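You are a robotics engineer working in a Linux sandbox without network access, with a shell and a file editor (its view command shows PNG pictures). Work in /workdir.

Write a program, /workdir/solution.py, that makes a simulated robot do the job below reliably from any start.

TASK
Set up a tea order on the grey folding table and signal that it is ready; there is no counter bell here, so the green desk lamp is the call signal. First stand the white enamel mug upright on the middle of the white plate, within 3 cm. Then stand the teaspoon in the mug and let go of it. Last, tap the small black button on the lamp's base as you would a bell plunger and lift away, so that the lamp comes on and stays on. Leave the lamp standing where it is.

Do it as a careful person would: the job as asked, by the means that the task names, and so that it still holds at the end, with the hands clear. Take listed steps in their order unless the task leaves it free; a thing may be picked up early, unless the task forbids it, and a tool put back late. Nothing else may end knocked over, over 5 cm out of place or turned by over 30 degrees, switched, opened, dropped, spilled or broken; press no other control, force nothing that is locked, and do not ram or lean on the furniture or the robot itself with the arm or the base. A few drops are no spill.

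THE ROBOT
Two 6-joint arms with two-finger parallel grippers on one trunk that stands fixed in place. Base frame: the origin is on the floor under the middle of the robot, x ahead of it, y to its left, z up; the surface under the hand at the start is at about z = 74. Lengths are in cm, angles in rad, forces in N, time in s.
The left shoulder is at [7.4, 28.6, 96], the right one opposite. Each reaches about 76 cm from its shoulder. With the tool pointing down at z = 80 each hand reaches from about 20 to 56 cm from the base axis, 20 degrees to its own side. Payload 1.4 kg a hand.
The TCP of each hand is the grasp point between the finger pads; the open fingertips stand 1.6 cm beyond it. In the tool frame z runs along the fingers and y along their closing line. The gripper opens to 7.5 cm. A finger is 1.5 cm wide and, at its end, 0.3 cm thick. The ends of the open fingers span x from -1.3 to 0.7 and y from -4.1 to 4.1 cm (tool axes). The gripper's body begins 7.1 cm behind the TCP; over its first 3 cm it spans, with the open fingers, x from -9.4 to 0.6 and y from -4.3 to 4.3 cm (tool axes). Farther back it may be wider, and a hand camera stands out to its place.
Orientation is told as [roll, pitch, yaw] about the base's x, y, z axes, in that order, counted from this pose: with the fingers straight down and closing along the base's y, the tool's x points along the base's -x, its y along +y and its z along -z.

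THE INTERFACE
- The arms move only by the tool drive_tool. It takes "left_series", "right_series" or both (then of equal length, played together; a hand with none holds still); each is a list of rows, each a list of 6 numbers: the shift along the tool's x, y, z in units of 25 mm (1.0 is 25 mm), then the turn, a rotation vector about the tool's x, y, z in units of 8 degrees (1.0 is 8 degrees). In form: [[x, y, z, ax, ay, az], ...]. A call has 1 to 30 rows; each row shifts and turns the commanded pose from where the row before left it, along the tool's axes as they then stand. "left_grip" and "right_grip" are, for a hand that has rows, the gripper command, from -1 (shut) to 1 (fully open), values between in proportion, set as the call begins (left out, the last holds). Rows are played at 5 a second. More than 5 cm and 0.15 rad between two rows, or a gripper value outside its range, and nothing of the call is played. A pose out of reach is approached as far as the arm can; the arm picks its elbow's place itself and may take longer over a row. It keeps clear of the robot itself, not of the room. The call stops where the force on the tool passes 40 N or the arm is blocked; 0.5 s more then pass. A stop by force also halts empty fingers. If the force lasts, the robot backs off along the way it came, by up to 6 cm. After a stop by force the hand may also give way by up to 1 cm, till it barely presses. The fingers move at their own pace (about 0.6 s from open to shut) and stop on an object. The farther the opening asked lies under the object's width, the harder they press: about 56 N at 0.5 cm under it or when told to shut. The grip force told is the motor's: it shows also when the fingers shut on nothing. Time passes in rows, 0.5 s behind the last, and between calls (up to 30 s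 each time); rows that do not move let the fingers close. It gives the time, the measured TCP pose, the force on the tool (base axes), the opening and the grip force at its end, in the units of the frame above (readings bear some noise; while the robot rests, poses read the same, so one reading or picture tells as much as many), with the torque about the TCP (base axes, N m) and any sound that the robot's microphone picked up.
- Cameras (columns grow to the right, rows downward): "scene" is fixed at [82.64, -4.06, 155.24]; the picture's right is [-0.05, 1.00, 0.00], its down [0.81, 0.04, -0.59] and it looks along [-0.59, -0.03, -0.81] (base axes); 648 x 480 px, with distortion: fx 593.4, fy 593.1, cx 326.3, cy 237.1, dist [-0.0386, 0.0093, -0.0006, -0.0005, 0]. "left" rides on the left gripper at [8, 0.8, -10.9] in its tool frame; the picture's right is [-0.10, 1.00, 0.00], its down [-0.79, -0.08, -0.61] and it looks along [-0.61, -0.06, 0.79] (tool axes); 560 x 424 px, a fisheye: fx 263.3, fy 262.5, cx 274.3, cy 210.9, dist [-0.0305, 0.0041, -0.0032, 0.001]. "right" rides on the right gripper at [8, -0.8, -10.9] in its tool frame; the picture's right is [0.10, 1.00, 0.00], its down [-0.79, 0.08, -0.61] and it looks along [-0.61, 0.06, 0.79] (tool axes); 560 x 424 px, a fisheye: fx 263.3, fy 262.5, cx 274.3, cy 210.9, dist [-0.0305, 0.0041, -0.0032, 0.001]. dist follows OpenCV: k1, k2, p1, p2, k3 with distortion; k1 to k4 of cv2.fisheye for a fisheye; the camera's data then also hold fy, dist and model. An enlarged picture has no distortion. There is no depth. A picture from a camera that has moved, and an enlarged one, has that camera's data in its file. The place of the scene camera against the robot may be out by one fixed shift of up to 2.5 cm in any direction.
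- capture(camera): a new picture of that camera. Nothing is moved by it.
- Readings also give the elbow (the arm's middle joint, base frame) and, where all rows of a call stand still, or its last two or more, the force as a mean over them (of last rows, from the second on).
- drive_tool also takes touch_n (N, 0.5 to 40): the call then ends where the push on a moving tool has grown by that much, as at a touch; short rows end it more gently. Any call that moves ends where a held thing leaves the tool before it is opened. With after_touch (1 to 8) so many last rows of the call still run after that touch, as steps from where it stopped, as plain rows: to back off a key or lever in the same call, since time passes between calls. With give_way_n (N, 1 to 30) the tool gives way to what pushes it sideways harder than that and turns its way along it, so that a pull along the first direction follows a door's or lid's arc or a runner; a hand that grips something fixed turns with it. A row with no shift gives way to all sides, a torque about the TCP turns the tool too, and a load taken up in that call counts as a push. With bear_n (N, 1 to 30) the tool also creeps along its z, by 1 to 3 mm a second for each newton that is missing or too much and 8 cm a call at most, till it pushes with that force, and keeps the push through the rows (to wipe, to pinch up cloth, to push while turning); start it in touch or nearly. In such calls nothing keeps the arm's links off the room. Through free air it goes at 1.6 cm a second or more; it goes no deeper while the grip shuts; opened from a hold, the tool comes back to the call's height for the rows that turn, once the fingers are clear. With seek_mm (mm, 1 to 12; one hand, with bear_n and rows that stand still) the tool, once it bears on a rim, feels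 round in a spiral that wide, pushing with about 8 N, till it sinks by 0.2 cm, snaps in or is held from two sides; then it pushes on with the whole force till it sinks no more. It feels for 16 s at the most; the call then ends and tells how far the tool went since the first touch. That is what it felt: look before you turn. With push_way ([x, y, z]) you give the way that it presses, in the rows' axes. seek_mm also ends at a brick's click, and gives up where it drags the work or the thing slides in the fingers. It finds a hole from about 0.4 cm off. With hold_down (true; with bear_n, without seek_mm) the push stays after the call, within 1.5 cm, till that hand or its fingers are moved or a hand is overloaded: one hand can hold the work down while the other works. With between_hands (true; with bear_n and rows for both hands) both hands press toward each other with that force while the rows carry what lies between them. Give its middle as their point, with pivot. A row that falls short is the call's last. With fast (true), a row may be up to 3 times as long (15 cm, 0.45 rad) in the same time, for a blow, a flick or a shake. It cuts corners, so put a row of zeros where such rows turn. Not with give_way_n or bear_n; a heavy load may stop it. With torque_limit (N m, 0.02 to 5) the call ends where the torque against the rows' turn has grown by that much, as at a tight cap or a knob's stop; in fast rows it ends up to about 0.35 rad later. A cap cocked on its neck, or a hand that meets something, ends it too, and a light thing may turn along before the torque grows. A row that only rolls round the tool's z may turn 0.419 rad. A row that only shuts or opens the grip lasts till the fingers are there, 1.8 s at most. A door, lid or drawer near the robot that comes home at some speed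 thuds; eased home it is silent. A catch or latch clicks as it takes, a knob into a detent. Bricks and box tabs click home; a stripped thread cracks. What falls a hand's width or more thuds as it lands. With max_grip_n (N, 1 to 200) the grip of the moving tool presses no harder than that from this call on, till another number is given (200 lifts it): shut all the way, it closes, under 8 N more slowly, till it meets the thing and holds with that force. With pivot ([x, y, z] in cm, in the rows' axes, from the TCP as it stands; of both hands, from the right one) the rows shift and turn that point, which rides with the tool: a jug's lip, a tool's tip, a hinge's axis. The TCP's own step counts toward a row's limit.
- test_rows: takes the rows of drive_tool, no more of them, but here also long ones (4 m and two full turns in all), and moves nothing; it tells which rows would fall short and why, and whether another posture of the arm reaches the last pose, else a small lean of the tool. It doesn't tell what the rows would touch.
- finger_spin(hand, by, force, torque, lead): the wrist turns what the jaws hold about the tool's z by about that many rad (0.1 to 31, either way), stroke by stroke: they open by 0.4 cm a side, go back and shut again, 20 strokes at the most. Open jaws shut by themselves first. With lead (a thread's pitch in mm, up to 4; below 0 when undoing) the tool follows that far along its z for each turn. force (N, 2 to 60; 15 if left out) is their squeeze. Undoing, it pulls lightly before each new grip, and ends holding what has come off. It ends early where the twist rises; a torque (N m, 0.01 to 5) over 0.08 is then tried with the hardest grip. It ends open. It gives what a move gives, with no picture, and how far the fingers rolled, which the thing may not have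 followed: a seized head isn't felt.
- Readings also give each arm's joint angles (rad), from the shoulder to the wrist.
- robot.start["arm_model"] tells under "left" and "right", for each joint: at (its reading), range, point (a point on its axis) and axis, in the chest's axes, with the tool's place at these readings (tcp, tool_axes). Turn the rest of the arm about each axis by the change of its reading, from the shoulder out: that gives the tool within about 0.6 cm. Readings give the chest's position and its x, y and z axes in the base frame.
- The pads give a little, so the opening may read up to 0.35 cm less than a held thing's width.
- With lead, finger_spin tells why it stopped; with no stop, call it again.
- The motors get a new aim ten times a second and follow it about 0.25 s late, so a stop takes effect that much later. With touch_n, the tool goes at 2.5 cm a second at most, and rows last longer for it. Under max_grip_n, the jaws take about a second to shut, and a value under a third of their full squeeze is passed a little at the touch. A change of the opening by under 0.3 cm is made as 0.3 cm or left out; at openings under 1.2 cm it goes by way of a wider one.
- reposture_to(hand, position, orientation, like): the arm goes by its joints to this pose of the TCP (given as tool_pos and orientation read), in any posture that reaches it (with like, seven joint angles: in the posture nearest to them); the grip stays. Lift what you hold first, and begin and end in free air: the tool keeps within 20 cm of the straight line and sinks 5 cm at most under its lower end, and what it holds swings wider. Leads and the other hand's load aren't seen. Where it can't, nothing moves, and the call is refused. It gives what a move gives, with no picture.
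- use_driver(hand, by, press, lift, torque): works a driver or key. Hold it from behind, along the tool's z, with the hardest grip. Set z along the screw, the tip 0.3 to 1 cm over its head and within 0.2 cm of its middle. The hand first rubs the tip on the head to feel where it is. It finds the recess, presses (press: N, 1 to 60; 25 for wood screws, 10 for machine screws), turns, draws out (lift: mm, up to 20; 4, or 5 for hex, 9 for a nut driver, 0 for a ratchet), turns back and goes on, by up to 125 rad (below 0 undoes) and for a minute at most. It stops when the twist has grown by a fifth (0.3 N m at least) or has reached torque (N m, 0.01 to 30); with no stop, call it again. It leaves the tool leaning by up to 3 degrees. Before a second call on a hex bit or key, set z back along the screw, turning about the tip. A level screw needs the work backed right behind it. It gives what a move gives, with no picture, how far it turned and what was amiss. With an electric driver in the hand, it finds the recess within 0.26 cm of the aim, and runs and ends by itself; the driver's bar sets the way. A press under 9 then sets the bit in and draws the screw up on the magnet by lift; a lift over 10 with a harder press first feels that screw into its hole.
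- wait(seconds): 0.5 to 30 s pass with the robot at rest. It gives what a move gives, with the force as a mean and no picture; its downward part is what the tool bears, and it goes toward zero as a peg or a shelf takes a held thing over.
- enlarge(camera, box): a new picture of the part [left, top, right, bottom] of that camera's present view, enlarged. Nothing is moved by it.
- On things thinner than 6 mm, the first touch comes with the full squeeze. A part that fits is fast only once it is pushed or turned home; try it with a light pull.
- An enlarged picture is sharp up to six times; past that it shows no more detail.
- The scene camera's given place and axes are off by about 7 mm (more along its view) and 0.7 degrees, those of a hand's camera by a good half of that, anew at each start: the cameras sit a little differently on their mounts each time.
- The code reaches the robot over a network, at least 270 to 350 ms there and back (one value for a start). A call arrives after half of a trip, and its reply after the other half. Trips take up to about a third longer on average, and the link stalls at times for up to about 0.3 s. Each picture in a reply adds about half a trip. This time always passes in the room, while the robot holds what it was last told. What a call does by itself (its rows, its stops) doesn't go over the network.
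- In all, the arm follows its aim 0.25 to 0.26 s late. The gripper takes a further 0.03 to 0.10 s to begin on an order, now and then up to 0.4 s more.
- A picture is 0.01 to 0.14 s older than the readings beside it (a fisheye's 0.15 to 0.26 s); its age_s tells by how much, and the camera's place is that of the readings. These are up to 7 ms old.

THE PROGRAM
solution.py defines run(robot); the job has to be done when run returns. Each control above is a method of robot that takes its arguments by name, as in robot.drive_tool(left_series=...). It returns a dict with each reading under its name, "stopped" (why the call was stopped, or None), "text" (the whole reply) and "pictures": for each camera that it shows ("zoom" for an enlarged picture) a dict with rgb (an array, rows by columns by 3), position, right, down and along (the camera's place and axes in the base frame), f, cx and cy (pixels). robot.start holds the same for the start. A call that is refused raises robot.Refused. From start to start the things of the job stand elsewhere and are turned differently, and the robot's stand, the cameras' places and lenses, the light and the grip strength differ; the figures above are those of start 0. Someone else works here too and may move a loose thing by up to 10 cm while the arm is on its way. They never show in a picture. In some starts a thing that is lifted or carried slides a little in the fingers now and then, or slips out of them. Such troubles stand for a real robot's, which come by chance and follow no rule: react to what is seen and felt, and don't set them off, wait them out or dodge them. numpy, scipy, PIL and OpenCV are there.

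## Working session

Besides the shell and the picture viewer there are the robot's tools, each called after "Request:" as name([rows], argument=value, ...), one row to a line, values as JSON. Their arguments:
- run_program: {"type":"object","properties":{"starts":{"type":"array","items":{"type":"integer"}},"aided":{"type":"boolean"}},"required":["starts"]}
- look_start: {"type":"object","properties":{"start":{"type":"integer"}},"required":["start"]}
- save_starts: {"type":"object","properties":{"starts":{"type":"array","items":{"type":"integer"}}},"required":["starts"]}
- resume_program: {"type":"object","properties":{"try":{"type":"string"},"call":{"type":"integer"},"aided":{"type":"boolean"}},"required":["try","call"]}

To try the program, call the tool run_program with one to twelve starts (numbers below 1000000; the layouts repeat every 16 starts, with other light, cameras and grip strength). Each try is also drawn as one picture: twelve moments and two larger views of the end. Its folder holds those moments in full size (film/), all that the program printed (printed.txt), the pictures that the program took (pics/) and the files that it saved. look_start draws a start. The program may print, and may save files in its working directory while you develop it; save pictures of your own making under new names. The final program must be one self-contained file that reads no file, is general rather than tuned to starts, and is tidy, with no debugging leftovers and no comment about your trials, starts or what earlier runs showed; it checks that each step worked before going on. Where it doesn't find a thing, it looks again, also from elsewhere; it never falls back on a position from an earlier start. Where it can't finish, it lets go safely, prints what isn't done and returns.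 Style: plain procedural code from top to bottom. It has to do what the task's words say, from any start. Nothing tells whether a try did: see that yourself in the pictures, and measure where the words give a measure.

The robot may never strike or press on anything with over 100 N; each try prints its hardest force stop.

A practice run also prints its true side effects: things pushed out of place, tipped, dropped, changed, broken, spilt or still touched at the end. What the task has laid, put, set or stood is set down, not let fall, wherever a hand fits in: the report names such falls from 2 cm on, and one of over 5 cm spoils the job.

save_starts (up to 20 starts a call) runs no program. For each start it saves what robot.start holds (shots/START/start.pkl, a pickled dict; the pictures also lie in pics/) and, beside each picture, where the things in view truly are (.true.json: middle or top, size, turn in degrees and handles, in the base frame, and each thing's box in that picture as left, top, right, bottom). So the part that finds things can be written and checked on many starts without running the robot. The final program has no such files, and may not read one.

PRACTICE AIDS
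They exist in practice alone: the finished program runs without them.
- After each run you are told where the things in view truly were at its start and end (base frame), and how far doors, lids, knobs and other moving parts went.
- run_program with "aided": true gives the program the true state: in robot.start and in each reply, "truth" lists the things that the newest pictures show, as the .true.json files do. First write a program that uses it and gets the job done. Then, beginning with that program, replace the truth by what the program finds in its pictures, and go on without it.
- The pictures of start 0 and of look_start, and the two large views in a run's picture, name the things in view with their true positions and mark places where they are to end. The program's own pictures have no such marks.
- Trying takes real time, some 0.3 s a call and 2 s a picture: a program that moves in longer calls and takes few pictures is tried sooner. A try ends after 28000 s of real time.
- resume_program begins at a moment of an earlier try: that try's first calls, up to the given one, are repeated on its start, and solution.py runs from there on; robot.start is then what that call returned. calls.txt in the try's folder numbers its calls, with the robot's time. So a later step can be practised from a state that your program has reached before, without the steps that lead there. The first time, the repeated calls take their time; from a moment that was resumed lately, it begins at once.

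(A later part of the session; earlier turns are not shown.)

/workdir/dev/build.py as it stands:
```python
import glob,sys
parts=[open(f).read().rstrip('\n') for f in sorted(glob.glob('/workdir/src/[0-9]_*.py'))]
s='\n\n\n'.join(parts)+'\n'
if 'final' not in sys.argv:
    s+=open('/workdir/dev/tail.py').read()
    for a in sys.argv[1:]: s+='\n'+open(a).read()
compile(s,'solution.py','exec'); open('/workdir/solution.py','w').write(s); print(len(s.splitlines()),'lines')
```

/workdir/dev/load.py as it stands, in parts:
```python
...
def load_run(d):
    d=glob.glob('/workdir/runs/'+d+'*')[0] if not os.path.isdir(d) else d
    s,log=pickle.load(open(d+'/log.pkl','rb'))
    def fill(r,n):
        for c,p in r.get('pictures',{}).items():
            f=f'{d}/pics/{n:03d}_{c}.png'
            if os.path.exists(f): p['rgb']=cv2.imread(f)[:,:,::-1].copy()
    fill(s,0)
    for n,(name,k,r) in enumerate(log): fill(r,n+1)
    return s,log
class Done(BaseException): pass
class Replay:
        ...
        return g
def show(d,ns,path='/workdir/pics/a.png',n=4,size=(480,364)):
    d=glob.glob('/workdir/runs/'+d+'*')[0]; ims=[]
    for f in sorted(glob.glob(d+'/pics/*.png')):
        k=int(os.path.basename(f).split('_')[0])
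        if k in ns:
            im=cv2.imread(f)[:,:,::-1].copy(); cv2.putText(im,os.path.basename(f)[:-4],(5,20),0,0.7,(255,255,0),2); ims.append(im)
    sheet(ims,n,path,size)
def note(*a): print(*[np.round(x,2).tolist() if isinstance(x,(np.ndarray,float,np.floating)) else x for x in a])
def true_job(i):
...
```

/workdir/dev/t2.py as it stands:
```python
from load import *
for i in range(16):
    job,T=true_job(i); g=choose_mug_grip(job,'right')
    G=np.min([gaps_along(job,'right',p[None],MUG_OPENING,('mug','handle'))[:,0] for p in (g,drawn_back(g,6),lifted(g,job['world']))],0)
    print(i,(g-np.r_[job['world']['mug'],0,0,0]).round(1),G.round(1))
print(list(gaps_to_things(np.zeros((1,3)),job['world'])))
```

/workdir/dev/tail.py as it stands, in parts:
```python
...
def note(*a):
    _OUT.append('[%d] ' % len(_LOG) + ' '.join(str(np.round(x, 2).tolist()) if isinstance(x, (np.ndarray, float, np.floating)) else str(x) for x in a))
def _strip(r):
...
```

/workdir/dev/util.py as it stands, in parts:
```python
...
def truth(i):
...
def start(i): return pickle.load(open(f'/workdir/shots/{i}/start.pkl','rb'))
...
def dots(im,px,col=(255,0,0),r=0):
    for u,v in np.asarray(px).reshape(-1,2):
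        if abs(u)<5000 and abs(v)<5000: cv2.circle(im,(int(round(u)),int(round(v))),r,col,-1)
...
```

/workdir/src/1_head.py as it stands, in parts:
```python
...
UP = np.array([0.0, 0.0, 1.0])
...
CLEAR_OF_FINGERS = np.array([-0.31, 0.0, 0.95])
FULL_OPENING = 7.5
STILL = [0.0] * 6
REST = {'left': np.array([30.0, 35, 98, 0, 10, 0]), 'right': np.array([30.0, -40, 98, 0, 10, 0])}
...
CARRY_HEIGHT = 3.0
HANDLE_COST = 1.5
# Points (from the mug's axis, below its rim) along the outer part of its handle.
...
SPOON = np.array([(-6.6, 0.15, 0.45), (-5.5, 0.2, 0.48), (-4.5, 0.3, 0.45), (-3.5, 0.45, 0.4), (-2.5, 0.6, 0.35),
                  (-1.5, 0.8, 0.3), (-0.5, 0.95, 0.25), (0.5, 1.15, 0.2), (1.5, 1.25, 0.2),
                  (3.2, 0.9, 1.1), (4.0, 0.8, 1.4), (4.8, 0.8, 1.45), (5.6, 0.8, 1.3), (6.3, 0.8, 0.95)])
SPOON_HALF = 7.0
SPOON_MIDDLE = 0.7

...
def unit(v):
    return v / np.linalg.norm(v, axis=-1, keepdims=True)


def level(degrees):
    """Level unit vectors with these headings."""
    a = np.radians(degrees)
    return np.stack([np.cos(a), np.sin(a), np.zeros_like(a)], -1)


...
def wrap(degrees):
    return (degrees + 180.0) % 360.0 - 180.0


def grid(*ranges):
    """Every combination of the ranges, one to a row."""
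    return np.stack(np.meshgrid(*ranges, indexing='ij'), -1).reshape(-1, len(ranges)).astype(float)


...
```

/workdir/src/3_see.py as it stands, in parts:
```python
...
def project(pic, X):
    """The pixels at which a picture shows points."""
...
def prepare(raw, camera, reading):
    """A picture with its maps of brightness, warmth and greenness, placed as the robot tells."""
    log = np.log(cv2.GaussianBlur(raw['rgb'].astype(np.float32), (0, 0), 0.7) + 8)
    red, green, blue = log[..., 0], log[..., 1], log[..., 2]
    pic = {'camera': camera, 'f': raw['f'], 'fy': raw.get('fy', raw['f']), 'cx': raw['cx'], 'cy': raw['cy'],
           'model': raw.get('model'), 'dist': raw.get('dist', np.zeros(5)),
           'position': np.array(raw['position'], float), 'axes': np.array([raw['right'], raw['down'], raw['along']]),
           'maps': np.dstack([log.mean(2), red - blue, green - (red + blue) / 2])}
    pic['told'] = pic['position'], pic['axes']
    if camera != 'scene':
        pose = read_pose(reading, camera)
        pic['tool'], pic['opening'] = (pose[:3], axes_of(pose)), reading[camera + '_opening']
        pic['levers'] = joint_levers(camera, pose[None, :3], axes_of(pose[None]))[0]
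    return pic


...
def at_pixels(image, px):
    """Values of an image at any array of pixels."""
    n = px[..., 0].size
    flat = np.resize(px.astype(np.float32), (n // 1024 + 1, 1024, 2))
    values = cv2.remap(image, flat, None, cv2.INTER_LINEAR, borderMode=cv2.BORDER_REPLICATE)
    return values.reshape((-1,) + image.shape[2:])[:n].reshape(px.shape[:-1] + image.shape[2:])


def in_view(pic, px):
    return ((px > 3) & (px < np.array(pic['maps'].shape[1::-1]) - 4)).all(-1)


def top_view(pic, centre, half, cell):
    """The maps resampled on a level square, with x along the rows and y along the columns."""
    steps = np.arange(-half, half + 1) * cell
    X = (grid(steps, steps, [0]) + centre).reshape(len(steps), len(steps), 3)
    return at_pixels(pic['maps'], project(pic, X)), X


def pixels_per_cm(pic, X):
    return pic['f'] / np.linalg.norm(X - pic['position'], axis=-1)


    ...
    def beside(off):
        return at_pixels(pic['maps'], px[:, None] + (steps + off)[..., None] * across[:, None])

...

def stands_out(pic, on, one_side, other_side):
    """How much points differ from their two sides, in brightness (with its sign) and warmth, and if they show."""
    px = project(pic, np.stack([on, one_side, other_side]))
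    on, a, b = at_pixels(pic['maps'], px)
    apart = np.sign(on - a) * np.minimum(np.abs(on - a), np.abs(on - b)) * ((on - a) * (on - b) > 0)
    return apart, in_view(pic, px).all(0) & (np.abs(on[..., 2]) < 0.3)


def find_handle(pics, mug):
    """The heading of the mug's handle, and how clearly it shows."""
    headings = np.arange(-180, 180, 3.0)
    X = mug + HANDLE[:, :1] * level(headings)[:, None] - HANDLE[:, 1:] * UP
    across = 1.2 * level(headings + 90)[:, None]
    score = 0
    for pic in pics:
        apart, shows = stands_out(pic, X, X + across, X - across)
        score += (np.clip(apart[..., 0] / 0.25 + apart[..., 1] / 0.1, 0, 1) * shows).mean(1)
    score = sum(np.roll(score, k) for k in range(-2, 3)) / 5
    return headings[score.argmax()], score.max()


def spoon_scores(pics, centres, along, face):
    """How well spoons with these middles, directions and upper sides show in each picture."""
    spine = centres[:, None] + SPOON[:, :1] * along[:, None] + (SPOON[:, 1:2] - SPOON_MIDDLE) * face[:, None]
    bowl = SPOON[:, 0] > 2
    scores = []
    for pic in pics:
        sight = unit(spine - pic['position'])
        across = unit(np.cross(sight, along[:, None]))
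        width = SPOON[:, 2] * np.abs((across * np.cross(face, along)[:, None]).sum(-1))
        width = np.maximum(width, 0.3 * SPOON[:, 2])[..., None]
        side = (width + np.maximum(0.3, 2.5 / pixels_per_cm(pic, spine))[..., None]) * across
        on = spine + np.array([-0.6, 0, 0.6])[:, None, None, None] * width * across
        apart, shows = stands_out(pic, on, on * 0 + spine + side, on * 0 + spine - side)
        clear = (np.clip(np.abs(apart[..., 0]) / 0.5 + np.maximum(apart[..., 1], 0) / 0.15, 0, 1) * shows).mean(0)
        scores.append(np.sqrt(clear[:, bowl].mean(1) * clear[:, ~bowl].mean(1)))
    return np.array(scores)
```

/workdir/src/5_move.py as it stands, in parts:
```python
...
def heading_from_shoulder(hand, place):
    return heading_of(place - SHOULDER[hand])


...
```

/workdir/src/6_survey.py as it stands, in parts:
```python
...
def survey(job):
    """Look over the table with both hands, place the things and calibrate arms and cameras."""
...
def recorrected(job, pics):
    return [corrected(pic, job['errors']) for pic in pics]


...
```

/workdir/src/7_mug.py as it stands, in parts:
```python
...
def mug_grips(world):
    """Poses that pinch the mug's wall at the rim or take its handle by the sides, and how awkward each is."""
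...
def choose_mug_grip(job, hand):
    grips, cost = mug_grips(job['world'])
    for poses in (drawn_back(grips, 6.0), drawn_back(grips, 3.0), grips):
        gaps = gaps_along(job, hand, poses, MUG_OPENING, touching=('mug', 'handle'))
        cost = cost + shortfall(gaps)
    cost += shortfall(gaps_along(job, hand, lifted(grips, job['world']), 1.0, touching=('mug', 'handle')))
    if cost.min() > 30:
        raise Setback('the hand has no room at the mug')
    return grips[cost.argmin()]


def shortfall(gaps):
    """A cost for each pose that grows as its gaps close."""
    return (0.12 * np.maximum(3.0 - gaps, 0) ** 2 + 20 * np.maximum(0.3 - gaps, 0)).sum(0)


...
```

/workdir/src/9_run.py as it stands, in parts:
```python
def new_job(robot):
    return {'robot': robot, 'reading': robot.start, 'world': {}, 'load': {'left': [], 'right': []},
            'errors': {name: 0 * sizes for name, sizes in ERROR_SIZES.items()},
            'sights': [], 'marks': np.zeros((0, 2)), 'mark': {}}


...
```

```bash
cd /workdir; python3 - <<'E'
p='/workdir/src/7_mug.py'; s=open(p).read()
s=s.replace("""    grips, cost = mug_grips(job['world'])
""","""    grips, cost = mug_grips(job['world'])
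    cost += np.abs(grips[:, 3] - heading_from_shoulder(hand, grips[:, :3])) / 80
""").replace("cost = cost + shortfall(gaps)","cost += shortfall(gaps)")
open(p,'w').write(s)
E
sed -i 's/^HANDLE_COST = 1.5/HANDLE_COST = 1.0/' src/1_head.py; python3 dev/t2.py | cut -c1-50; python3 dev/build.py
```

```text
0 [-1.4  3.8 -1.3 20.  10.   0. ] [ 5.  22.5  9.5 
1 [-3.5  2.  -1.1 60.  20.   0. ] [ 5.3 20.7 10.7 
2 [-3.9  0.7 -1.3 80.  10.   0. ] [ 5.  23.   5.1 
3 [ 3.1 -2.6 -0.5 50.  50.   0. ] [ 6.  20.4  6.4 
4 [-2.6  3.1 -1.1 40.  20.   0. ] [ 5.3 20.7 14.4 
5 [-0.7  3.9 -1.1 10.  20.   0. ] [ 5.3 20.5  7.4 
6 [ 0.  -6.7 -1.6 80.  50.   0. ] [ 4.9 20.5 12.6 
7 [-1.4  3.8 -1.3 20.  10.   0. ] [ 5.  21.6  8.9 
8 [-2.6  3.1 -1.3 40.  10.   0. ] [ 5.  20.6  7.3 
9 [-1.4  3.8 -1.1 20.  20.   0. ] [ 5.3 21.5  7.6 
10 [-2.   3.5 -1.3 30.  10.   0. ] [ 5.  21.4 11.4
11 [-1.4  3.8 -1.1 20.  20.   0. ] [ 5.3 21.3  8.4
12 [ 0.  -6.7 -1.6 80.  40.   0. ] [ 5.  20.7 14.1
13 [-3.5  2.  -0.5 60.  50.   0. ] [ 6.  18.8  4.3
14 [ 0.  -6.7 -1.6 80.  40.   0. ] [ 5.  20.  13.4
15 [-1.4  3.8 -1.3 20.  10.   0. ] [ 5.  22.1 10.5
['table', 'trunk', 'plate', 'mug', 'handle', 'foot
986 lines
```

Request:
run_program(starts=[0,12], aided=true)

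```text
start 0: the program ran to its end; ended at 98 s after 65 calls; force stops 0; side effects: none; picture: runs/009_start0/film.png
truly, at the start (base frame, cm): enamel mug middle [54.6, -20.8, 78.0], turned -90.0 degrees; side plate middle [34.6, -20.0, 75.0], turned -73.0 degrees; teaspoon middle [23.9, 15.1, 74.7], turned -93.0 degrees; lamp button middle [54.2, 12.3, 76.6], slid to -0.0 (shut 0.0, open 0.3); lamp gooseneck middle [60.7, 8.2, 96.7], turned to -0.0 degrees (shut -70.0, open 70.0); lamp neck middle [59.5, 13.7, 91.3], turned to 0.2 degrees (shut -35.0, open 30.0); lamp shade middle [62.7, 1.4, 97.9], turned to 0.0 degrees (shut -50.0, open 40.0); desk lamp middle [59.2, 10.3, 80.8], turned -90.0 degrees
truly, at the end (base frame, cm): enamel mug middle [30.4, -24.2, 78.9], turned -70.0 degrees; side plate middle [33.3, -20.6, 75.0], turned -68.0 degrees; teaspoon middle [23.9, 15.1, 74.7], turned -93.0 degrees; lamp button middle [54.2, 12.3, 76.6], slid to -0.0 (shut 0.0, open 0.3); lamp shade middle [62.7, 1.4, 97.9], turned to 0.0 degrees (shut -50.0, open 40.0); lamp gooseneck middle [60.7, 8.2, 96.7], turned to -0.0 degrees (shut -70.0, open 70.0); lamp neck middle [59.5, 13.7, 91.3], turned to 0.2 degrees (shut -35.0, open 30.0); desk lamp middle [59.2, 10.3, 80.8], turned -90.0 degrees
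truly, parts that move: lamp button slides from 0 (shut) to 3 (open) mm: -0 at the start, -0 to -0 on the way, -0 at the end; lamp gooseneck turns from -70 (shut) to 70 (open) degrees: -0 at the start, -0 to -0 on the way, -0 at the end; lamp neck turns from -35 (shut) to 30 (open) degrees: 0.2 at the start, 0.2 to 0.2 on the way, 0.2 at the end; lamp shade turns from -50 (shut) to 40 (open) degrees: 0 at the start, 0 to 0 on the way, 0 at the end; locking tongue turns from 0 (shut) to 60 (open) degrees: -6 at the start, -6 to -6 on the way, -6 at the end; locking tab turns from 0 (shut) to 90 (open) degrees: -0 at the start, -0 to -0 on the way, -0 at the end

start 12: the program ran to its end; ended at 97 s after 58 calls; force stops 0; side effects: none; picture: runs/009_start12/film.png
truly, at the start (base frame, cm): enamel mug middle [59.9, -7.0, 78.0], turned -90.0 degrees; side plate middle [33.2, -13.5, 75.0], turned 131.0 degrees; teaspoon middle [38.3, 17.9, 74.7], turned 91.0 degrees; lamp button middle [54.2, 12.3, 76.6], slid to -0.0 (shut 0.0, open 0.3); lamp neck middle [59.5, 13.7, 91.3], turned to 0.2 degrees (shut -35.0, open 30.0); lamp shade middle [62.7, 1.4, 97.9], turned to 0.0 degrees (shut -50.0, open 40.0); desk lamp middle [59.2, 10.3, 80.8], turned -90.0 degrees; packet of labels middle [60.8, 23.6, 74.6], turned -90.0 degrees
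truly, at the end (base frame, cm): enamel mug middle [34.1, -14.5, 78.6], turned -97.0 degrees; side plate middle [33.2, -13.5, 75.0], turned 131.0 degrees; teaspoon middle [38.3, 17.9, 74.7], turned 91.0 degrees; lamp button middle [54.2, 12.3, 76.6], slid to -0.0 (shut 0.0, open 0.3); lamp gooseneck middle [60.7, 8.2, 96.7], turned to -0.0 degrees (shut -70.0, open 70.0); lamp neck middle [59.5, 13.7, 91.3], turned to 0.2 degrees (shut -35.0, open 30.0); lamp shade middle [62.7, 1.4, 97.9], turned to 0.0 degrees (shut -50.0, open 40.0); desk lamp middle [59.2, 10.3, 80.8], turned -90.0 degrees; packet of labels middle [60.8, 23.6, 74.6], turned -90.0 degrees; pencil eraser middle [67.5, 23.1, 74.8], turned -98.0 degrees
truly, parts that move: lamp button slides from 0 (shut) to 3 (open) mm: -0 at the start, -0 to -0 on the way, -0 at the end; lamp neck turns from -35 (shut) to 30 (open) degrees: 0.2 at the start, 0.2 to 0.2 on the way, 0.2 at the end; lamp shade turns from -50 (shut) to 40 (open) degrees: 0 at the start, 0 to 0 on the way, 0 at the end; lamp gooseneck turns from -70 (shut) to 70 (open) degrees: -0 at the start, -0 to -0 on the way, -0 at the end
```

```bash
cd /workdir; cat runs/009_start0/notes.txt;  cat runs/009_start12/notes.txt; python3 -c "
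import sys; sys.path.insert(0,'dev')
from load import *
show('009_start0',range(34,66),n=4,size=(400,303))"
```

```text
[19] survey [] 3.5s ->
[24] relocate ['mug'] 0.4s -> [53.38, -19.34, 81.8, 0.0, 0.0]
[26] relocate ['mug'] 0.3s -> [53.42, -19.29, 81.8, 0.0, 0.0]
[26] relocate ['plate'] 0.4s -> [33.35, -20.09, 75.9, 0.0, 0.0]
[26] find_handle [] 0.0s -> -90.0 1.0299999713897705
[26] choose_mug_grip ['right'] 0.0s -> [51.42, -15.82, 80.5, 30.0, 10.0, 0.0]
[30] relocate ['mug'] 0.5s -> [53.24, -19.37, 81.8, 0.0, 0.0]
[34] gripped [51.24, -15.91, 80.5, 30.0, 10.0, 0.0] [51.28, -16.11, 80.47, 30.06, 9.9, -0.9] 0.7 56.3
[38] hold [51.2, -19.65, 83.58, -0.0, 0.03] [51.36, -19.49, 82.91, 0.08, 0.08] [0.0, 0.54, 0.46] 0.67
[42] hold [36.12, -19.41, 86.86, 0.03, -0.14] None None 0.34
[42] relocate ['plate'] 0.5s -> [33.13, -20.11, 75.9, 0.0, 0.0]
[46] hold [35.29, -18.9, 86.35, 0.04, -0.11] None None 0.39
[46] relocate ['plate'] 0.4s -> [33.13, -20.12, 75.9, 0.0, 0.0]
[50] hold [33.81, -18.33, 85.34, 0.07, -0.04] [34.06, -18.33, 82.97, 0.24, -0.14] [0.19, 0.49, 0.46] 0.5
[50] relocate ['plate'] 0.3s -> [33.13, -20.12, 75.9, 0.0, 0.0]
[54] hold [28.73, -22.76, 82.82, -0.09, 0.18] [28.35, -23.03, 83.11, -0.03, 0.11] [0.0, 0.88, 0.08] 0.53
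[54] relocate ['plate'] 0.4s -> [31.54, -20.82, 75.9, 0.0, 0.0]
[58] set down True [28.58, -17.97, 83.2, 52.03, -5.27, -9.1] [25.94, -19.8, 83.99, 51.89, -12.2, -7.06]
[63] relocate ['mug'] 0.1s -> [29.05, -22.84, 82.85, -0.08, 0.1]
[65] relocate ['mug'] 0.0s -> [28.67, -23.07, 83.23, -0.01, 0.06]
[65] relocate ['plate'] 0.4s -> [31.67, -20.89, 75.9, 0.0, 0.0]
[65] find_handle [] 0.0s -> -69.0 0.7699999809265137
[65] placed [28.67, -23.07, 83.23, -0.01, 0.06] [31.67, -20.89, 75.9]
[65] world {'lamp': [57.5, 9.5, 3.4], 'plate': [31.7, -20.9, 75.9], 'button': [51.8, 12.1, 77.0], 'mug': [28.7, -23.1, 83.2], 'handle': -69.0}
[65] left [-0.09, 0.03, 0.52, 0.32, -0.13, -0.72, 0.26, 1.42, 0.96, -1.34, 0.36, -0.53, -0.23]
[65] right [-0.04, 0.43, -0.29, 1.53, 0.21, -2.03, -1.17, -0.64, -0.39, 0.32, -0.23, -0.42, -0.54]
[65] scene [0.17, -0.7, -1.02, -0.38, 0.54, 0.17]
[19] survey [] 3.6s ->
[24] relocate ['mug'] 0.4s -> [59.93, -4.17, 81.8, 0.0, 0.0]
[26] relocate ['mug'] 0.3s -> [59.83, -4.16, 81.8, 0.0, 0.0]
[26] relocate ['plate'] 0.2s -> [33.22, -12.9, 75.9, 0.0, 0.0]
[26] find_handle [] 0.0s -> -93.0 1.659999966621399
[26] choose_mug_grip ['right'] 0.1s -> [59.49, -10.86, 80.2, 87.0, 50.0, 0.0]
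[30] relocate ['mug'] 0.5s -> [59.81, -4.18, 81.8, 0.0, 0.0]
[36] gripped [59.46, -10.87, 80.2, 87.0, 50.0, 0.0] [59.47, -10.83, 80.35, 86.68, 49.88, 0.28] 1.29 59.7
[40] hold [57.37, -4.97, 82.54, -0.02, 0.04] [57.18, -4.68, 82.45, -0.01, 0.04] [0.5, 0.38, 0.03] 1.29
[44] hold [33.43, -13.08, 84.42, -0.02, -0.01] [33.65, -13.3, 84.78, -0.04, 0.08] [0.53, 0.17, 0.33] 1.29
[44] relocate ['plate'] 0.4s -> [33.18, -12.93, 75.9, 0.0, 0.0]
[51] set down True [32.95, -19.61, 80.73, 92.86, 50.13, -7.65] [33.27, -19.34, 81.03, 94.73, 51.2, -9.92]
[56] relocate ['mug'] 0.1s -> [34.29, -12.48, 82.48, 0.08, -0.01]
[58] relocate ['mug'] 0.0s -> [34.3, -12.5, 82.53, 0.08, -0.0]
[58] relocate ['plate'] 0.3s -> [33.13, -12.92, 75.9, 0.0, 0.0]
[58] find_handle [] 0.0s -> -99.0 0.8999999761581421
[58] placed [34.3, -12.5, 82.53, 0.08, -0.0] [33.13, -12.92, 75.9]
[58] world {'lamp': [59.0, 11.1, 1.4], 'plate': [33.1, -12.9, 75.9], 'button': [53.4, 13.4, 77.0], 'mug': [34.3, -12.5, 82.5], 'handle': -99.0}
[58] left [0.18, 0.17, 0.02, 0.48, 0.38, 1.11, 0.51, 0.39, 0.15, 0.38, -0.83, -0.35, 0.42]
[58] right [0.42, 0.06, 0.06, -0.55, 0.63, -0.59, 0.14, 0.46, -0.24, -1.09, -1.49, -1.08, -0.45]
[58] scene [0.76, 0.31, -1.2, -0.58, -0.48, 1.55]
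```

View /workdir/pics/a.png

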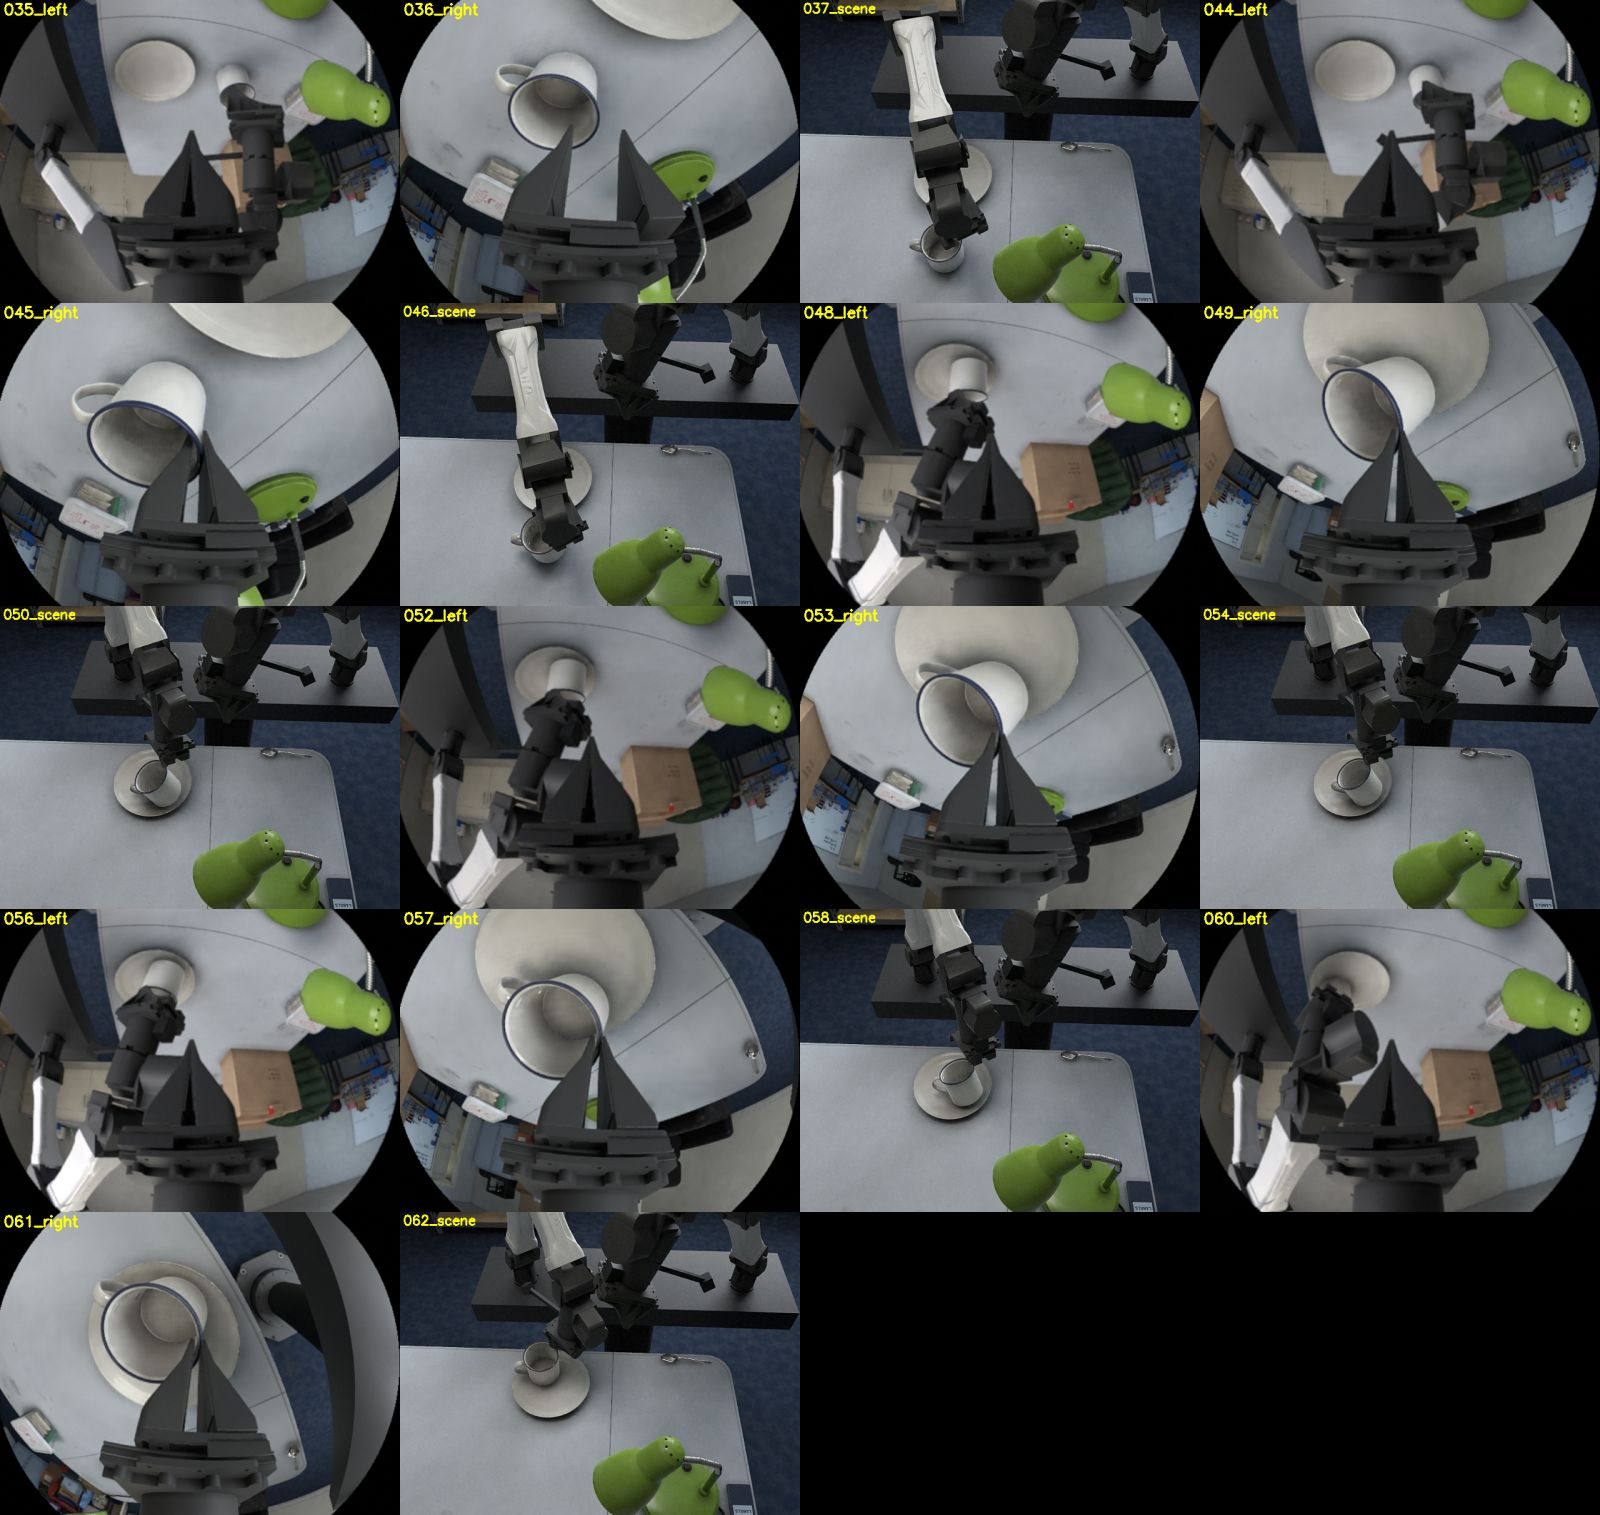

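```bash
cd /workdir; python3 - <<'E'
p='dev/load.py'; s=open(p).read()
old=s[s.index("    def fill(r,n):"):s.index("    return s,log")]
s=s.replace(old,'''    for c,p in s['pictures'].items(): p['rgb']=cv2.imread(f'{d}/pics/000_{c}.png')[:,:,::-1].copy()
    files=iter(sorted([f for f in glob.glob(d+'/pics/*.png') if not os.path.basename(f).startswith('000')],key=lambda f:int(os.path.basename(f).split('_')[0])))
    for name,k,r in log:
        for c,p in r.get('pictures',{}).items():
            f=next(files,None)
            if f: assert f.endswith(c+'.png'); p['rgb']=cv2.imread(f)[:,:,::-1].copy()
''')
old=s[s.index("def show("):s.index("def note(")]
s=s.replace(old,'''def show(d,ns,path='/workdir/pics/a.png',n=4,size=(400,303),cams=None):
    s,log=load_run(d); ims=[]
    for k,(name,kk,r) in enumerate(log):
        for c,p in r.get('pictures',{}).items():
            if k+1 in ns and (cams is None or c in cams):
                im=p['rgb'].copy(); cv2.putText(im,f'{k+1} {c}',(5,24),0,0.9,(255,255,0),2); ims.append(im)
    sheet(ims,n,path,size)
''')
open(p,'w').write(s)

p='src/3_see.py'; s=open(p).read()
old=s[s.index("def stands_out"):s.index("def find_handle")]
s=s.replace(old,'''def stands_out(pic, *points):
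    """How the first points differ from both of the others in brightness and warmth; zero where they do not show."""
    px = [project(pic, X) for X in points]
    on, a, b = (at_pixels(pic['maps'], p) for p in px)
    apart = on - np.clip(on, np.minimum(a, b), np.maximum(a, b))
    return apart * (in_view(pic, px[1]) & in_view(pic, px[2]) & (on[..., 2] < 0.3))[..., None]


''')
s=s.replace("""        apart, shows = stands_out(pic, X, X + across, X - across)
        score += (np.clip(apart[..., 0] / 0.25 + apart[..., 1] / 0.1, 0, 1) * shows).mean(1)""","""        apart = stands_out(pic, X, X + across, X - across)
        score += np.clip(apart[..., 0] / 0.25 + apart[..., 1] / 0.1, 0, 1).mean(1)""")
s=s.replace("""        apart, shows = stands_out(pic, on, on * 0 + spine + side, on * 0 + spine - side)
        clear = (np.clip(np.abs(apart[..., 0]) / 0.5 + np.maximum(apart[..., 1], 0) / 0.15, 0, 1) * shows).mean(0)
""","""        apart = stands_out(pic, on, spine + side, spine - side)
        clear = np.clip(np.abs(apart[..., 0]) / 0.5 + np.maximum(apart[..., 1], 0) / 0.15, 0, 1).mean(0)
""")
s+='''

def bowl_places(pics, centre, reach, count):
    """The places on the table where the pictures show small spots unlike their surroundings."""
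    cell, spots = 0.4, 0
    for pic in pics:
        view, X = top_view(pic, centre, int(reach / cell) + 12, cell)
        grey = np.clip(view[..., 0] * 40, 0, 255).astype(np.uint8)
        odd = np.minimum(cv2.absdiff(grey, cv2.medianBlur(grey, 19)) / 20.0, 1)
        spot = cv2.GaussianBlur(odd, (0, 0), 2.0) - 1.5 * cv2.GaussianBlur(odd, (0, 0), 7.0)
        spots += np.maximum(spot, 0) * in_view(pic, project(pic, X)) * (cv2.blur(view[..., 2], (9, 9)) < 0.2)
    spots, X = spots[12:-12, 12:-12], X[12:-12, 12:-12]
    peaks = spots == cv2.dilate(spots, np.ones((9, 9)))
    return X[peaks][np.argsort(-spots[peaks])[:count]]


def lying_spoon_scores(pics, spoons):
    """Scores for lying spoons, each given as [x, y, z, heading toward the bowl]."""
    return spoon_scores(pics, spoons[:, :3], level(spoons[:, 3]), UP + 0 * spoons[:, :3])


def refine_spoon(pics, spoon):
    for step in (0.5, 0.25, 0.12):
        around = np.arange(-2, 3) * step
        tries = grid(1.5 * around, around, 7 * around)
        spoons = spoon + np.c_[tries[:, :1] * level(spoon[3]) + tries[:, 1:2] * level(spoon[3] + 90), tries[:, 2]]
        scores = lying_spoon_scores(pics, spoons)
        best = (scores ** 2).sum(0).argmax()
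        spoon = spoons[best]
    return spoon, scores[:, best]


def find_spoon(pics, centre, reach):
    """The lying spoon within reach of centre that fits best, and how well each picture shows it."""
    found = []
    for bowl in bowl_places(pics, centre, reach, 6):
        tries = grid([-0.6, 0, 0.6], [-0.6, 0, 0.6], [0], np.arange(-180, 180, 4))
        spoons = np.c_[bowl + tries[:, :3] - 4.7 * level(tries[:, 3]), tries[:, 3]]
        found.append(refine_spoon(pics, spoons[(lying_spoon_scores(pics, spoons) ** 2).sum(0).argmax()]))
    return max(found, key=lambda f: (f[1] ** 2).sum())
'''
open(p,'w').write(s)
E
cat > dev/t3.py <<'E'
from load import *
import time
for d in sys.argv[1:]:
    R=Replay(d); job=new_job(R); survey(job); i=int(glob.glob('/workdir/runs/'+d+'*')[0].split('start')[1]); T=truth(i)
    pics=recorrected(job,job['pics']); off=job['world']['plate'][:2]-T['side plate']['centre'][:2]
    t=time.time(); sp,sc=find_spoon(pics,np.array([45,0,74.7]),36)
    note(d,sp[:2]-T['teaspoon']['centre'][:2],'off',off,wrap(sp[3]-T['teaspoon']['yaw']),sc,time.time()-t)
    B=bowl_places(pics,np.array([45,0,74.7]),36,6); note(np.linalg.norm(B-sp[:3]-4.7*level(sp[3]),axis=1))
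for i in range(20):
    s=start(i);T=truth(i); out=[]
    for c in ('scene','left','right'):
        p=prepare(s['pictures'][c],c,s); sp,sc=find_spoon([p],np.array([45,0,74.7]),36)
        out.append(f"{np.linalg.norm(sp[:2]-T['teaspoon']['centre'][:2]):5.1f} {wrap(sp[3]-T['teaspoon']['yaw']):5.0f} {sc[0]:.2f}")
    print(i,' | '.join(out))
E
python3 dev/t3.py 008 009_start0 009_start12
```

```text
008 [-0.37, -0.09] off [-0.59, -0.14] -0.66 [0.5199999809265137, 0.8600000143051147, 0.6399999856948853, 0.8799999952316284, 0.8299999833106995, 0.49000000953674316, 0.9200000166893005, 0.5199999809265137, 0.6700000166893005, 0.6800000071525574, 0.6700000166893005, 0.6899999976158142] 0.52
[0.56, 10.46, 26.25, 16.21, 40.39, 33.13]
009_start0 [-1.66, -0.42] off [-1.66, -0.24] 0.16 [0.5699999928474426, 0.6700000166893005, 0.6499999761581421, 0.75, 0.6000000238418579, 0.0, 0.7599999904632568, 0.6299999952316284, 0.6000000238418579, 0.0, 0.23000000417232513, 0.25999999046325684] 0.52
[25.4, 35.61, 22.45, 14.01, 0.81, 23.17]
009_start12 [-0.62, 0.78] off [0.08, 0.63] 1.0 [0.8899999856948853, 0.7400000095367432, 0.8999999761581421, 0.8600000143051147, 0.8999999761581421, 0.0, 0.8799999952316284, 0.8899999856948853, 0.9300000071525574, 0.699999988079071, 0.8700000047683716, 0.41999998688697815] 0.53
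[0.99, 10.58, 27.37, 27.84, 14.55, 20.28]
0  19.1   -44 0.41 |  60.5    -7 0.64 |  31.3   -19 0.62
1   0.8     0 0.68 |  45.6   174 0.83 |   3.4    -7 0.61
2  46.3   123 0.52 |  25.5  -152 0.59 |  49.5    43 0.76
3   0.9    -3 0.63 |  45.9  -142 0.74 |   1.0     1 0.92
4   1.1    -1 0.90 |  56.0  -147 0.47 |   6.6     4 0.83
5  47.6  -125 0.46 |  25.0    40 0.58 |  32.9   176 0.48
6  37.9    57 0.51 |   0.6     0 0.82 |  49.2   -15 0.95
7   2.4   171 0.62 |   3.4   178 0.66 |   0.9    -6 0.65
8   1.6    -0 0.87 |   1.7    -0 0.85 |  26.7  -157 0.55
9   4.5     1 0.97 |   2.9     1 0.79 |   0.8    -1 0.51
10   1.3    -1 0.80 |  17.9   -27 0.92 |   7.5     3 0.75
11   3.2    -0 0.77 |   0.5    -0 0.92 |   3.3    -5 0.55
12   4.7    -0 0.89 |  41.2    88 0.86 |  10.4   153 0.74
13   1.3    -0 0.88 |   2.9    -0 0.90 |   6.8    -2 0.89
14  33.9  -103 0.79 |   0.4     4 0.92 |   2.2    -0 0.89
15  28.4   -90 0.48 |   1.7    -2 0.94 |  27.2    50 0.59
16  50.5   143 0.43 |  11.4    -7 0.62 |  45.4   -11 0.59
17   1.0     0 0.87 |   0.8    -2 0.87 |  54.0   -98 0.48
18   3.6     2 0.76 |  26.7   123 0.63 |  48.0  -149 0.85
19   1.5    -1 0.61 |  32.5  -170 0.94 |   1.4     1 0.82
```

```bash
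cd /workdir; python3 - <<'E'
p='src/3_see.py'; s=open(p).read()
old=s[s.index("def stands_out"):s.index("def find_handle")]
s=s.replace(old,'''def stands_out(pic, *points):
    """How the first points differ from both of the others (zero where they do not show), and the others' brightness."""
    px = [project(pic, X) for X in points]
    on, a, b = (at_pixels(pic['maps'], p) for p in px)
    apart = on - np.clip(on, np.minimum(a, b), np.maximum(a, b))
    shows = in_view(pic, px[1]) & in_view(pic, px[2]) & (on[..., 2] < 0.3)
    return apart * shows[..., None], np.concatenate([a[..., 0], b[..., 0]], -1)


''')
s=s.replace("apart = stands_out(pic, X, X + across, X - across)","apart, _ = stands_out(pic, X, X + across, X - across)")
s=s.replace("apart = stands_out(pic, on, spine + side, spine - side)","apart, beside = stands_out(pic, on, spine + side, spine - side)")
s=s.replace("""        scores.append(np.sqrt(clear[:, bowl].mean(1) * clear[:, ~bowl].mean(1)))""","""        uneven = np.abs(beside - np.median(beside, 1, keepdims=True)).mean(1)
        plain = 1 / (1 + (uneven / 0.3) ** 2) * np.clip((beside.mean(1) - pic['light'] + 1.2) / 0.5, 0, 1)
        scores.append(np.sqrt(clear[:, bowl].mean(1) * clear[:, ~bowl].mean(1)) * plain)""")
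s=s.replace("""    pic['told'] = pic['position'], pic['axes']
""","""    pic['told'], pic['light'] = (pic['position'], pic['axes']), np.percentile(pic['maps'][..., 0], 85)
""")
s=s.replace("""        spots += np.maximum(spot, 0) * in_view(pic, project(pic, X)) * (cv2.blur(view[..., 2], (9, 9)) < 0.2)""","""        light = np.clip((cv2.blur(view[..., 0], (17, 17)) - pic['light'] + 1.2) / 0.6, 0, 1)
        spots += np.maximum(spot, 0) * light * in_view(pic, project(pic, X)) * (cv2.blur(view[..., 2], (9, 9)) < 0.2)""")
s=s.replace("""    found = []
    for bowl in bowl_places(pics, centre, reach, 6):""","""    found = []
    for bowl in bowl_places(pics, centre, reach, 10):""")
s=s.replace("""        found.append(refine_spoon(pics, spoons[(lying_spoon_scores(pics, spoons) ** 2).sum(0).argmax()]))
""","""        spoon = spoons[(lying_spoon_scores(pics, spoons) ** 2).sum(0).argmax()]
        found += [refine_spoon(pics, spoon), refine_spoon(pics, spoon + [0, 0, 0, 180])]
""")
open(p,'w').write(s)
E
sed -i 's/np.round(x,2).tolist()/np.round(np.asarray(x,float),2).tolist()/' dev/load.py; sed -i 's/np.round(x, 2).tolist()/np.round(np.asarray(x, float), 2).tolist()/' dev/tail.py
python3 dev/t3.py 008 009_start0 009_start12
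```

```text
008 [-0.37, -0.09] off [-0.59, -0.14] -0.59 [0.38, 0.84, 0.57, 0.81, 0.78, 0.47, 0.88, 0.34, 0.6, 0.56, 0.63, 0.6] 1.51
[0.56, 10.46, 16.21, 33.15, 40.4, 12.48]
009_start0 [-1.66, -0.42] off [-1.66, -0.24] 0.16 [0.46, 0.66, 0.63, 0.74, 0.56, 0.0, 0.71, 0.48, 0.58, 0.0, 0.19, 0.2] 1.2
[25.4, 0.81, 23.17, 30.95, 13.61, 40.07]
009_start12 [-0.56, 0.76] off [0.08, 0.63] 1.0 [0.66, 0.59, 0.71, 0.69, 0.86, 0.0, 0.73, 0.76, 0.7, 0.74, 0.82, 0.29] 1.41
[0.97, 10.56, 27.35, 27.81, 20.23, 46.19]
0   2.7     2 0.48 |  60.5    -7 0.63 |   4.1    -4 0.69
1   1.3    -5 0.60 |   0.7    -2 0.76 |  51.6  -178 0.75
2  46.7  -146 0.81 |  47.9    34 0.81 |  49.5    43 0.76
3  49.7   -54 0.86 |   1.9    -0 0.65 |   1.0     1 0.89
4   1.0     1 0.76 |  38.1    10 0.71 |   6.6     4 0.82
5   3.5  -167 0.43 |   3.0     0 0.80 |  54.5   -58 0.85
6  44.6   114 0.50 |   0.6     0 0.73 |  49.4   -15 0.65
7  42.5   -17 0.62 |  41.0    60 0.70 |  38.6   -26 0.85
8  17.9    38 0.84 |   1.7    -0 0.80 |  43.9   -43 0.87
9   4.5     1 0.96 |   2.9     1 0.74 |   0.9    -1 0.50
10   1.2     1 0.72 |   0.5     0 0.66 |   7.5     3 0.73
11   3.2    -0 0.74 |   0.5     1 0.90 |  37.3  -159 0.55
12  41.6    95 0.68 |  42.3    87 0.78 |   3.9     1 0.71
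13   1.3    -0 0.79 |   2.8    -0 0.87 |   6.9    -2 0.88
14  34.3  -102 0.76 |   0.4     4 0.88 |   2.2    -0 0.84
15   1.3    -2 0.80 |   1.7    -3 0.85 |  45.6   162 0.81
16  26.0   -17 0.60 |  58.2    -7 0.64 |  58.9   -84 0.68
17   1.0     0 0.76 |   0.8    -2 0.85 |   2.1    -2 0.46
18  46.7    45 0.69 |   2.8    -1 0.78 |  48.8  -148 0.85
19  46.9   -53 0.58 |  42.1  -143 0.75 |   1.0     0 0.79
```

```bash
cd /workdir; cat > dev/t4.py <<'E'
from load import *
ims=[]
for i,c in ((2,'scene'),(3,'scene'),(8,'scene'),(14,'scene'),(2,'left'),(7,'right'),(8,'right'),(12,'left')):
    s=start(i); p=prepare(s['pictures'][c],c,s); sp,sc=find_spoon([p],np.array([45,0,74.7]),36)
    px=project(p,sp[:3]+SPOON[:,:1]*level(sp[3])); im=s['pictures'][c]['rgb'].copy(); dots(im,px,r=1)
    u,v=np.clip(px.mean(0).astype(int),80,[im.shape[1]-80,im.shape[0]-80]); ims.append(im[v-80:v+80,u-80:u+80])
sheet(ims,4,'pics/a.png',(320,320))
E
python3 dev/t4.py
```

```text
(no output)
```

View /workdir/pics/a.png

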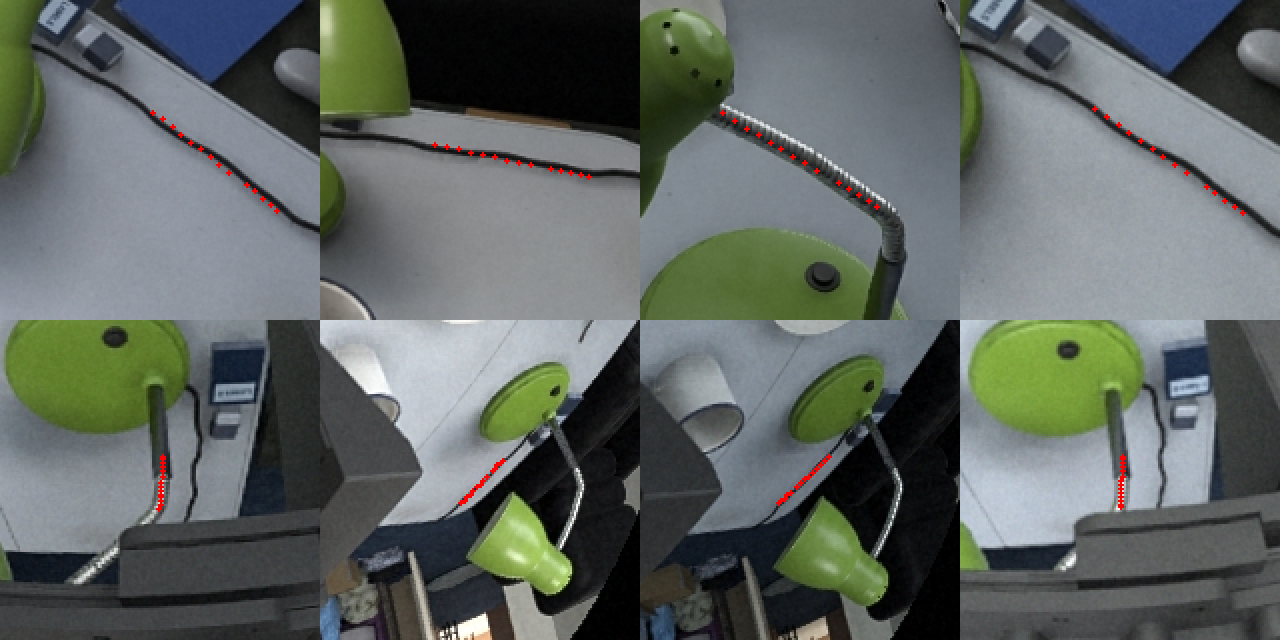

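```bash
cd /workdir; python3 - <<'E'
p='src/3_see.py'; s=open(p).read()
old=s[s.index("def spoon_scores"):s.index("def bowl_places")]
s=s.replace(old,'''def spoon_scores(pics, centres, along, face):
    """How well spoons with these middles, directions and upper sides show in each picture."""
    place, height, half_width = np.vstack([SPOON, BEYOND_SPOON]).T
    spine = centres[:, None] + place[:, None] * along[:, None] + (height[:, None] - SPOON_MIDDLE) * face[:, None]
    beyond = np.abs(place) > SPOON_HALF
    bowl, handle = (place > 2) & ~beyond, (place < 2) & ~beyond
    scores = []
    for pic in pics:
        across = unit(np.cross(spine - pic['position'], along[:, None]))
        facing = np.abs((across * np.cross(face, along)[:, None]).sum(-1))
        width = (half_width * np.maximum(facing, 0.3))[..., None]
        side = (width + np.maximum(0.3, 2.5 / pixels_per_cm(pic, spine))[..., None]) * across
        on = spine + np.array([-0.6, 0, 0.6])[:, None, None, None] * width * across
        apart, beside = stands_out(pic, on, spine + side, spine - side)
        clear = np.clip(np.abs(apart[..., 0]) / 0.5 + np.maximum(apart[..., 1], 0) / 0.15, 0, 1)
        ends = 1 - 0.7 * clear[..., beyond].max(0).mean(1)
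        uneven = np.abs(beside - np.median(beside, 1, keepdims=True)).mean(1)
        plain = np.clip((beside.mean(1) - pic['light'] + 1.2) / 0.5, 0, 1) / (1 + (uneven / 0.3) ** 2)
        scores.append(np.sqrt(clear[..., bowl].mean((0, 2)) * clear[..., handle].mean((0, 2))) * ends * plain)
    return np.array(scores)


''')
s=s.replace("""    peaks = spots == cv2.dilate(spots, np.ones((9, 9)))
""","""    peaks = (spots == cv2.dilate(spots, np.ones((9, 9)))) & (X[..., 0] < FARTHEST)
""")
open(p,'w').write(s)
p='src/1_head.py'; s=open(p).read()
s=s.replace("SPOON_HALF = 7.0\n","BEYOND_SPOON = np.array([(-8.2, 0.1, 0.6), (-7.5, 0.1, 0.5), (7.5, 0.8, 0.6), (8.2, 0.8, 0.8)])\nSPOON_HALF = 7.0\n")
s=s.replace("FULL_OPENING = 7.5\n","FARTHEST = 66.0\nFULL_OPENING = 7.5\n")
open(p,'w').write(s)
E
python3 dev/t3.py 008 009_start0 009_start12
```

```text
008 [-0.47, -0.29] off [-0.59, -0.14] -0.59 [0.38, 0.7, 0.46, 0.75, 0.65, 0.46, 0.8, 0.37, 0.58, 0.56, 0.45, 0.58] 1.43
[0.37, 10.25, 15.99, 33.09, 12.32, 13.48]
009_start0 [-1.65, -0.42] off [-1.66, -0.24] 0.09 [0.41, 0.63, 0.6, 0.69, 0.5, 0.0, 0.61, 0.47, 0.58, 0.0, 0.2, 0.21] 1.39
[25.4, 0.81, 23.17, 30.95, 13.62, 40.07]
009_start12 [-0.58, 0.69] off [0.08, 0.63] 0.91 [0.57, 0.47, 0.65, 0.51, 0.62, 0.0, 0.55, 0.67, 0.65, 0.69, 0.62, 0.27] 1.44
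[0.91, 10.49, 27.29, 27.75, 20.23, 46.12]
0   2.6     1 0.44 |  45.8   -80 0.40 |   4.1    -4 0.65
1   0.8     0 0.58 |   0.7    -2 0.74 |   3.4    -7 0.56
2   1.0     0 0.41 |   2.4    -1 0.62 |  31.0   152 0.37
3   1.0    -2 0.49 |   1.9    -0 0.60 |   1.2     1 0.76
4   1.1    -1 0.75 |  24.2   -66 0.38 |   6.6     4 0.74
5   3.2  -164 0.33 |   3.0    -2 0.54 |   3.7  -173 0.34
6   2.7     9 0.36 |   0.9     1 0.50 |   2.5     3 0.46
7   2.0     0 0.54 |   2.5   178 0.41 |   1.0    -5 0.50
8   1.7     1 0.65 |   1.8     1 0.74 |  37.3   167 0.33
9   5.1    -3 0.80 |   2.8     1 0.72 |   0.8    -0 0.46
10   1.2     0 0.64 |   0.3     1 0.62 |   7.9     1 0.65
11   3.2     0 0.73 |   0.5     1 0.88 |   3.3    -5 0.52
12   4.4    -2 0.55 |   0.5     5 0.68 |   4.1     0 0.57
13   1.2    -0 0.76 |   2.9    -1 0.86 |   6.5    -7 0.57
14   2.2     2 0.64 |   0.5     5 0.86 |   2.2     1 0.82
15   1.3    -2 0.74 |   1.8    -2 0.77 |   1.0    -5 0.53
16   0.7     2 0.49 |   0.6    -1 0.70 |   7.5    -4 0.60
17   1.0     0 0.72 |   0.8    -2 0.82 |   2.1    -2 0.43
18   3.6     2 0.63 |   3.0    -2 0.69 |  36.4    57 0.35
19   1.9  -165 0.46 |   2.0    -2 0.70 |   1.5     1 0.69
```

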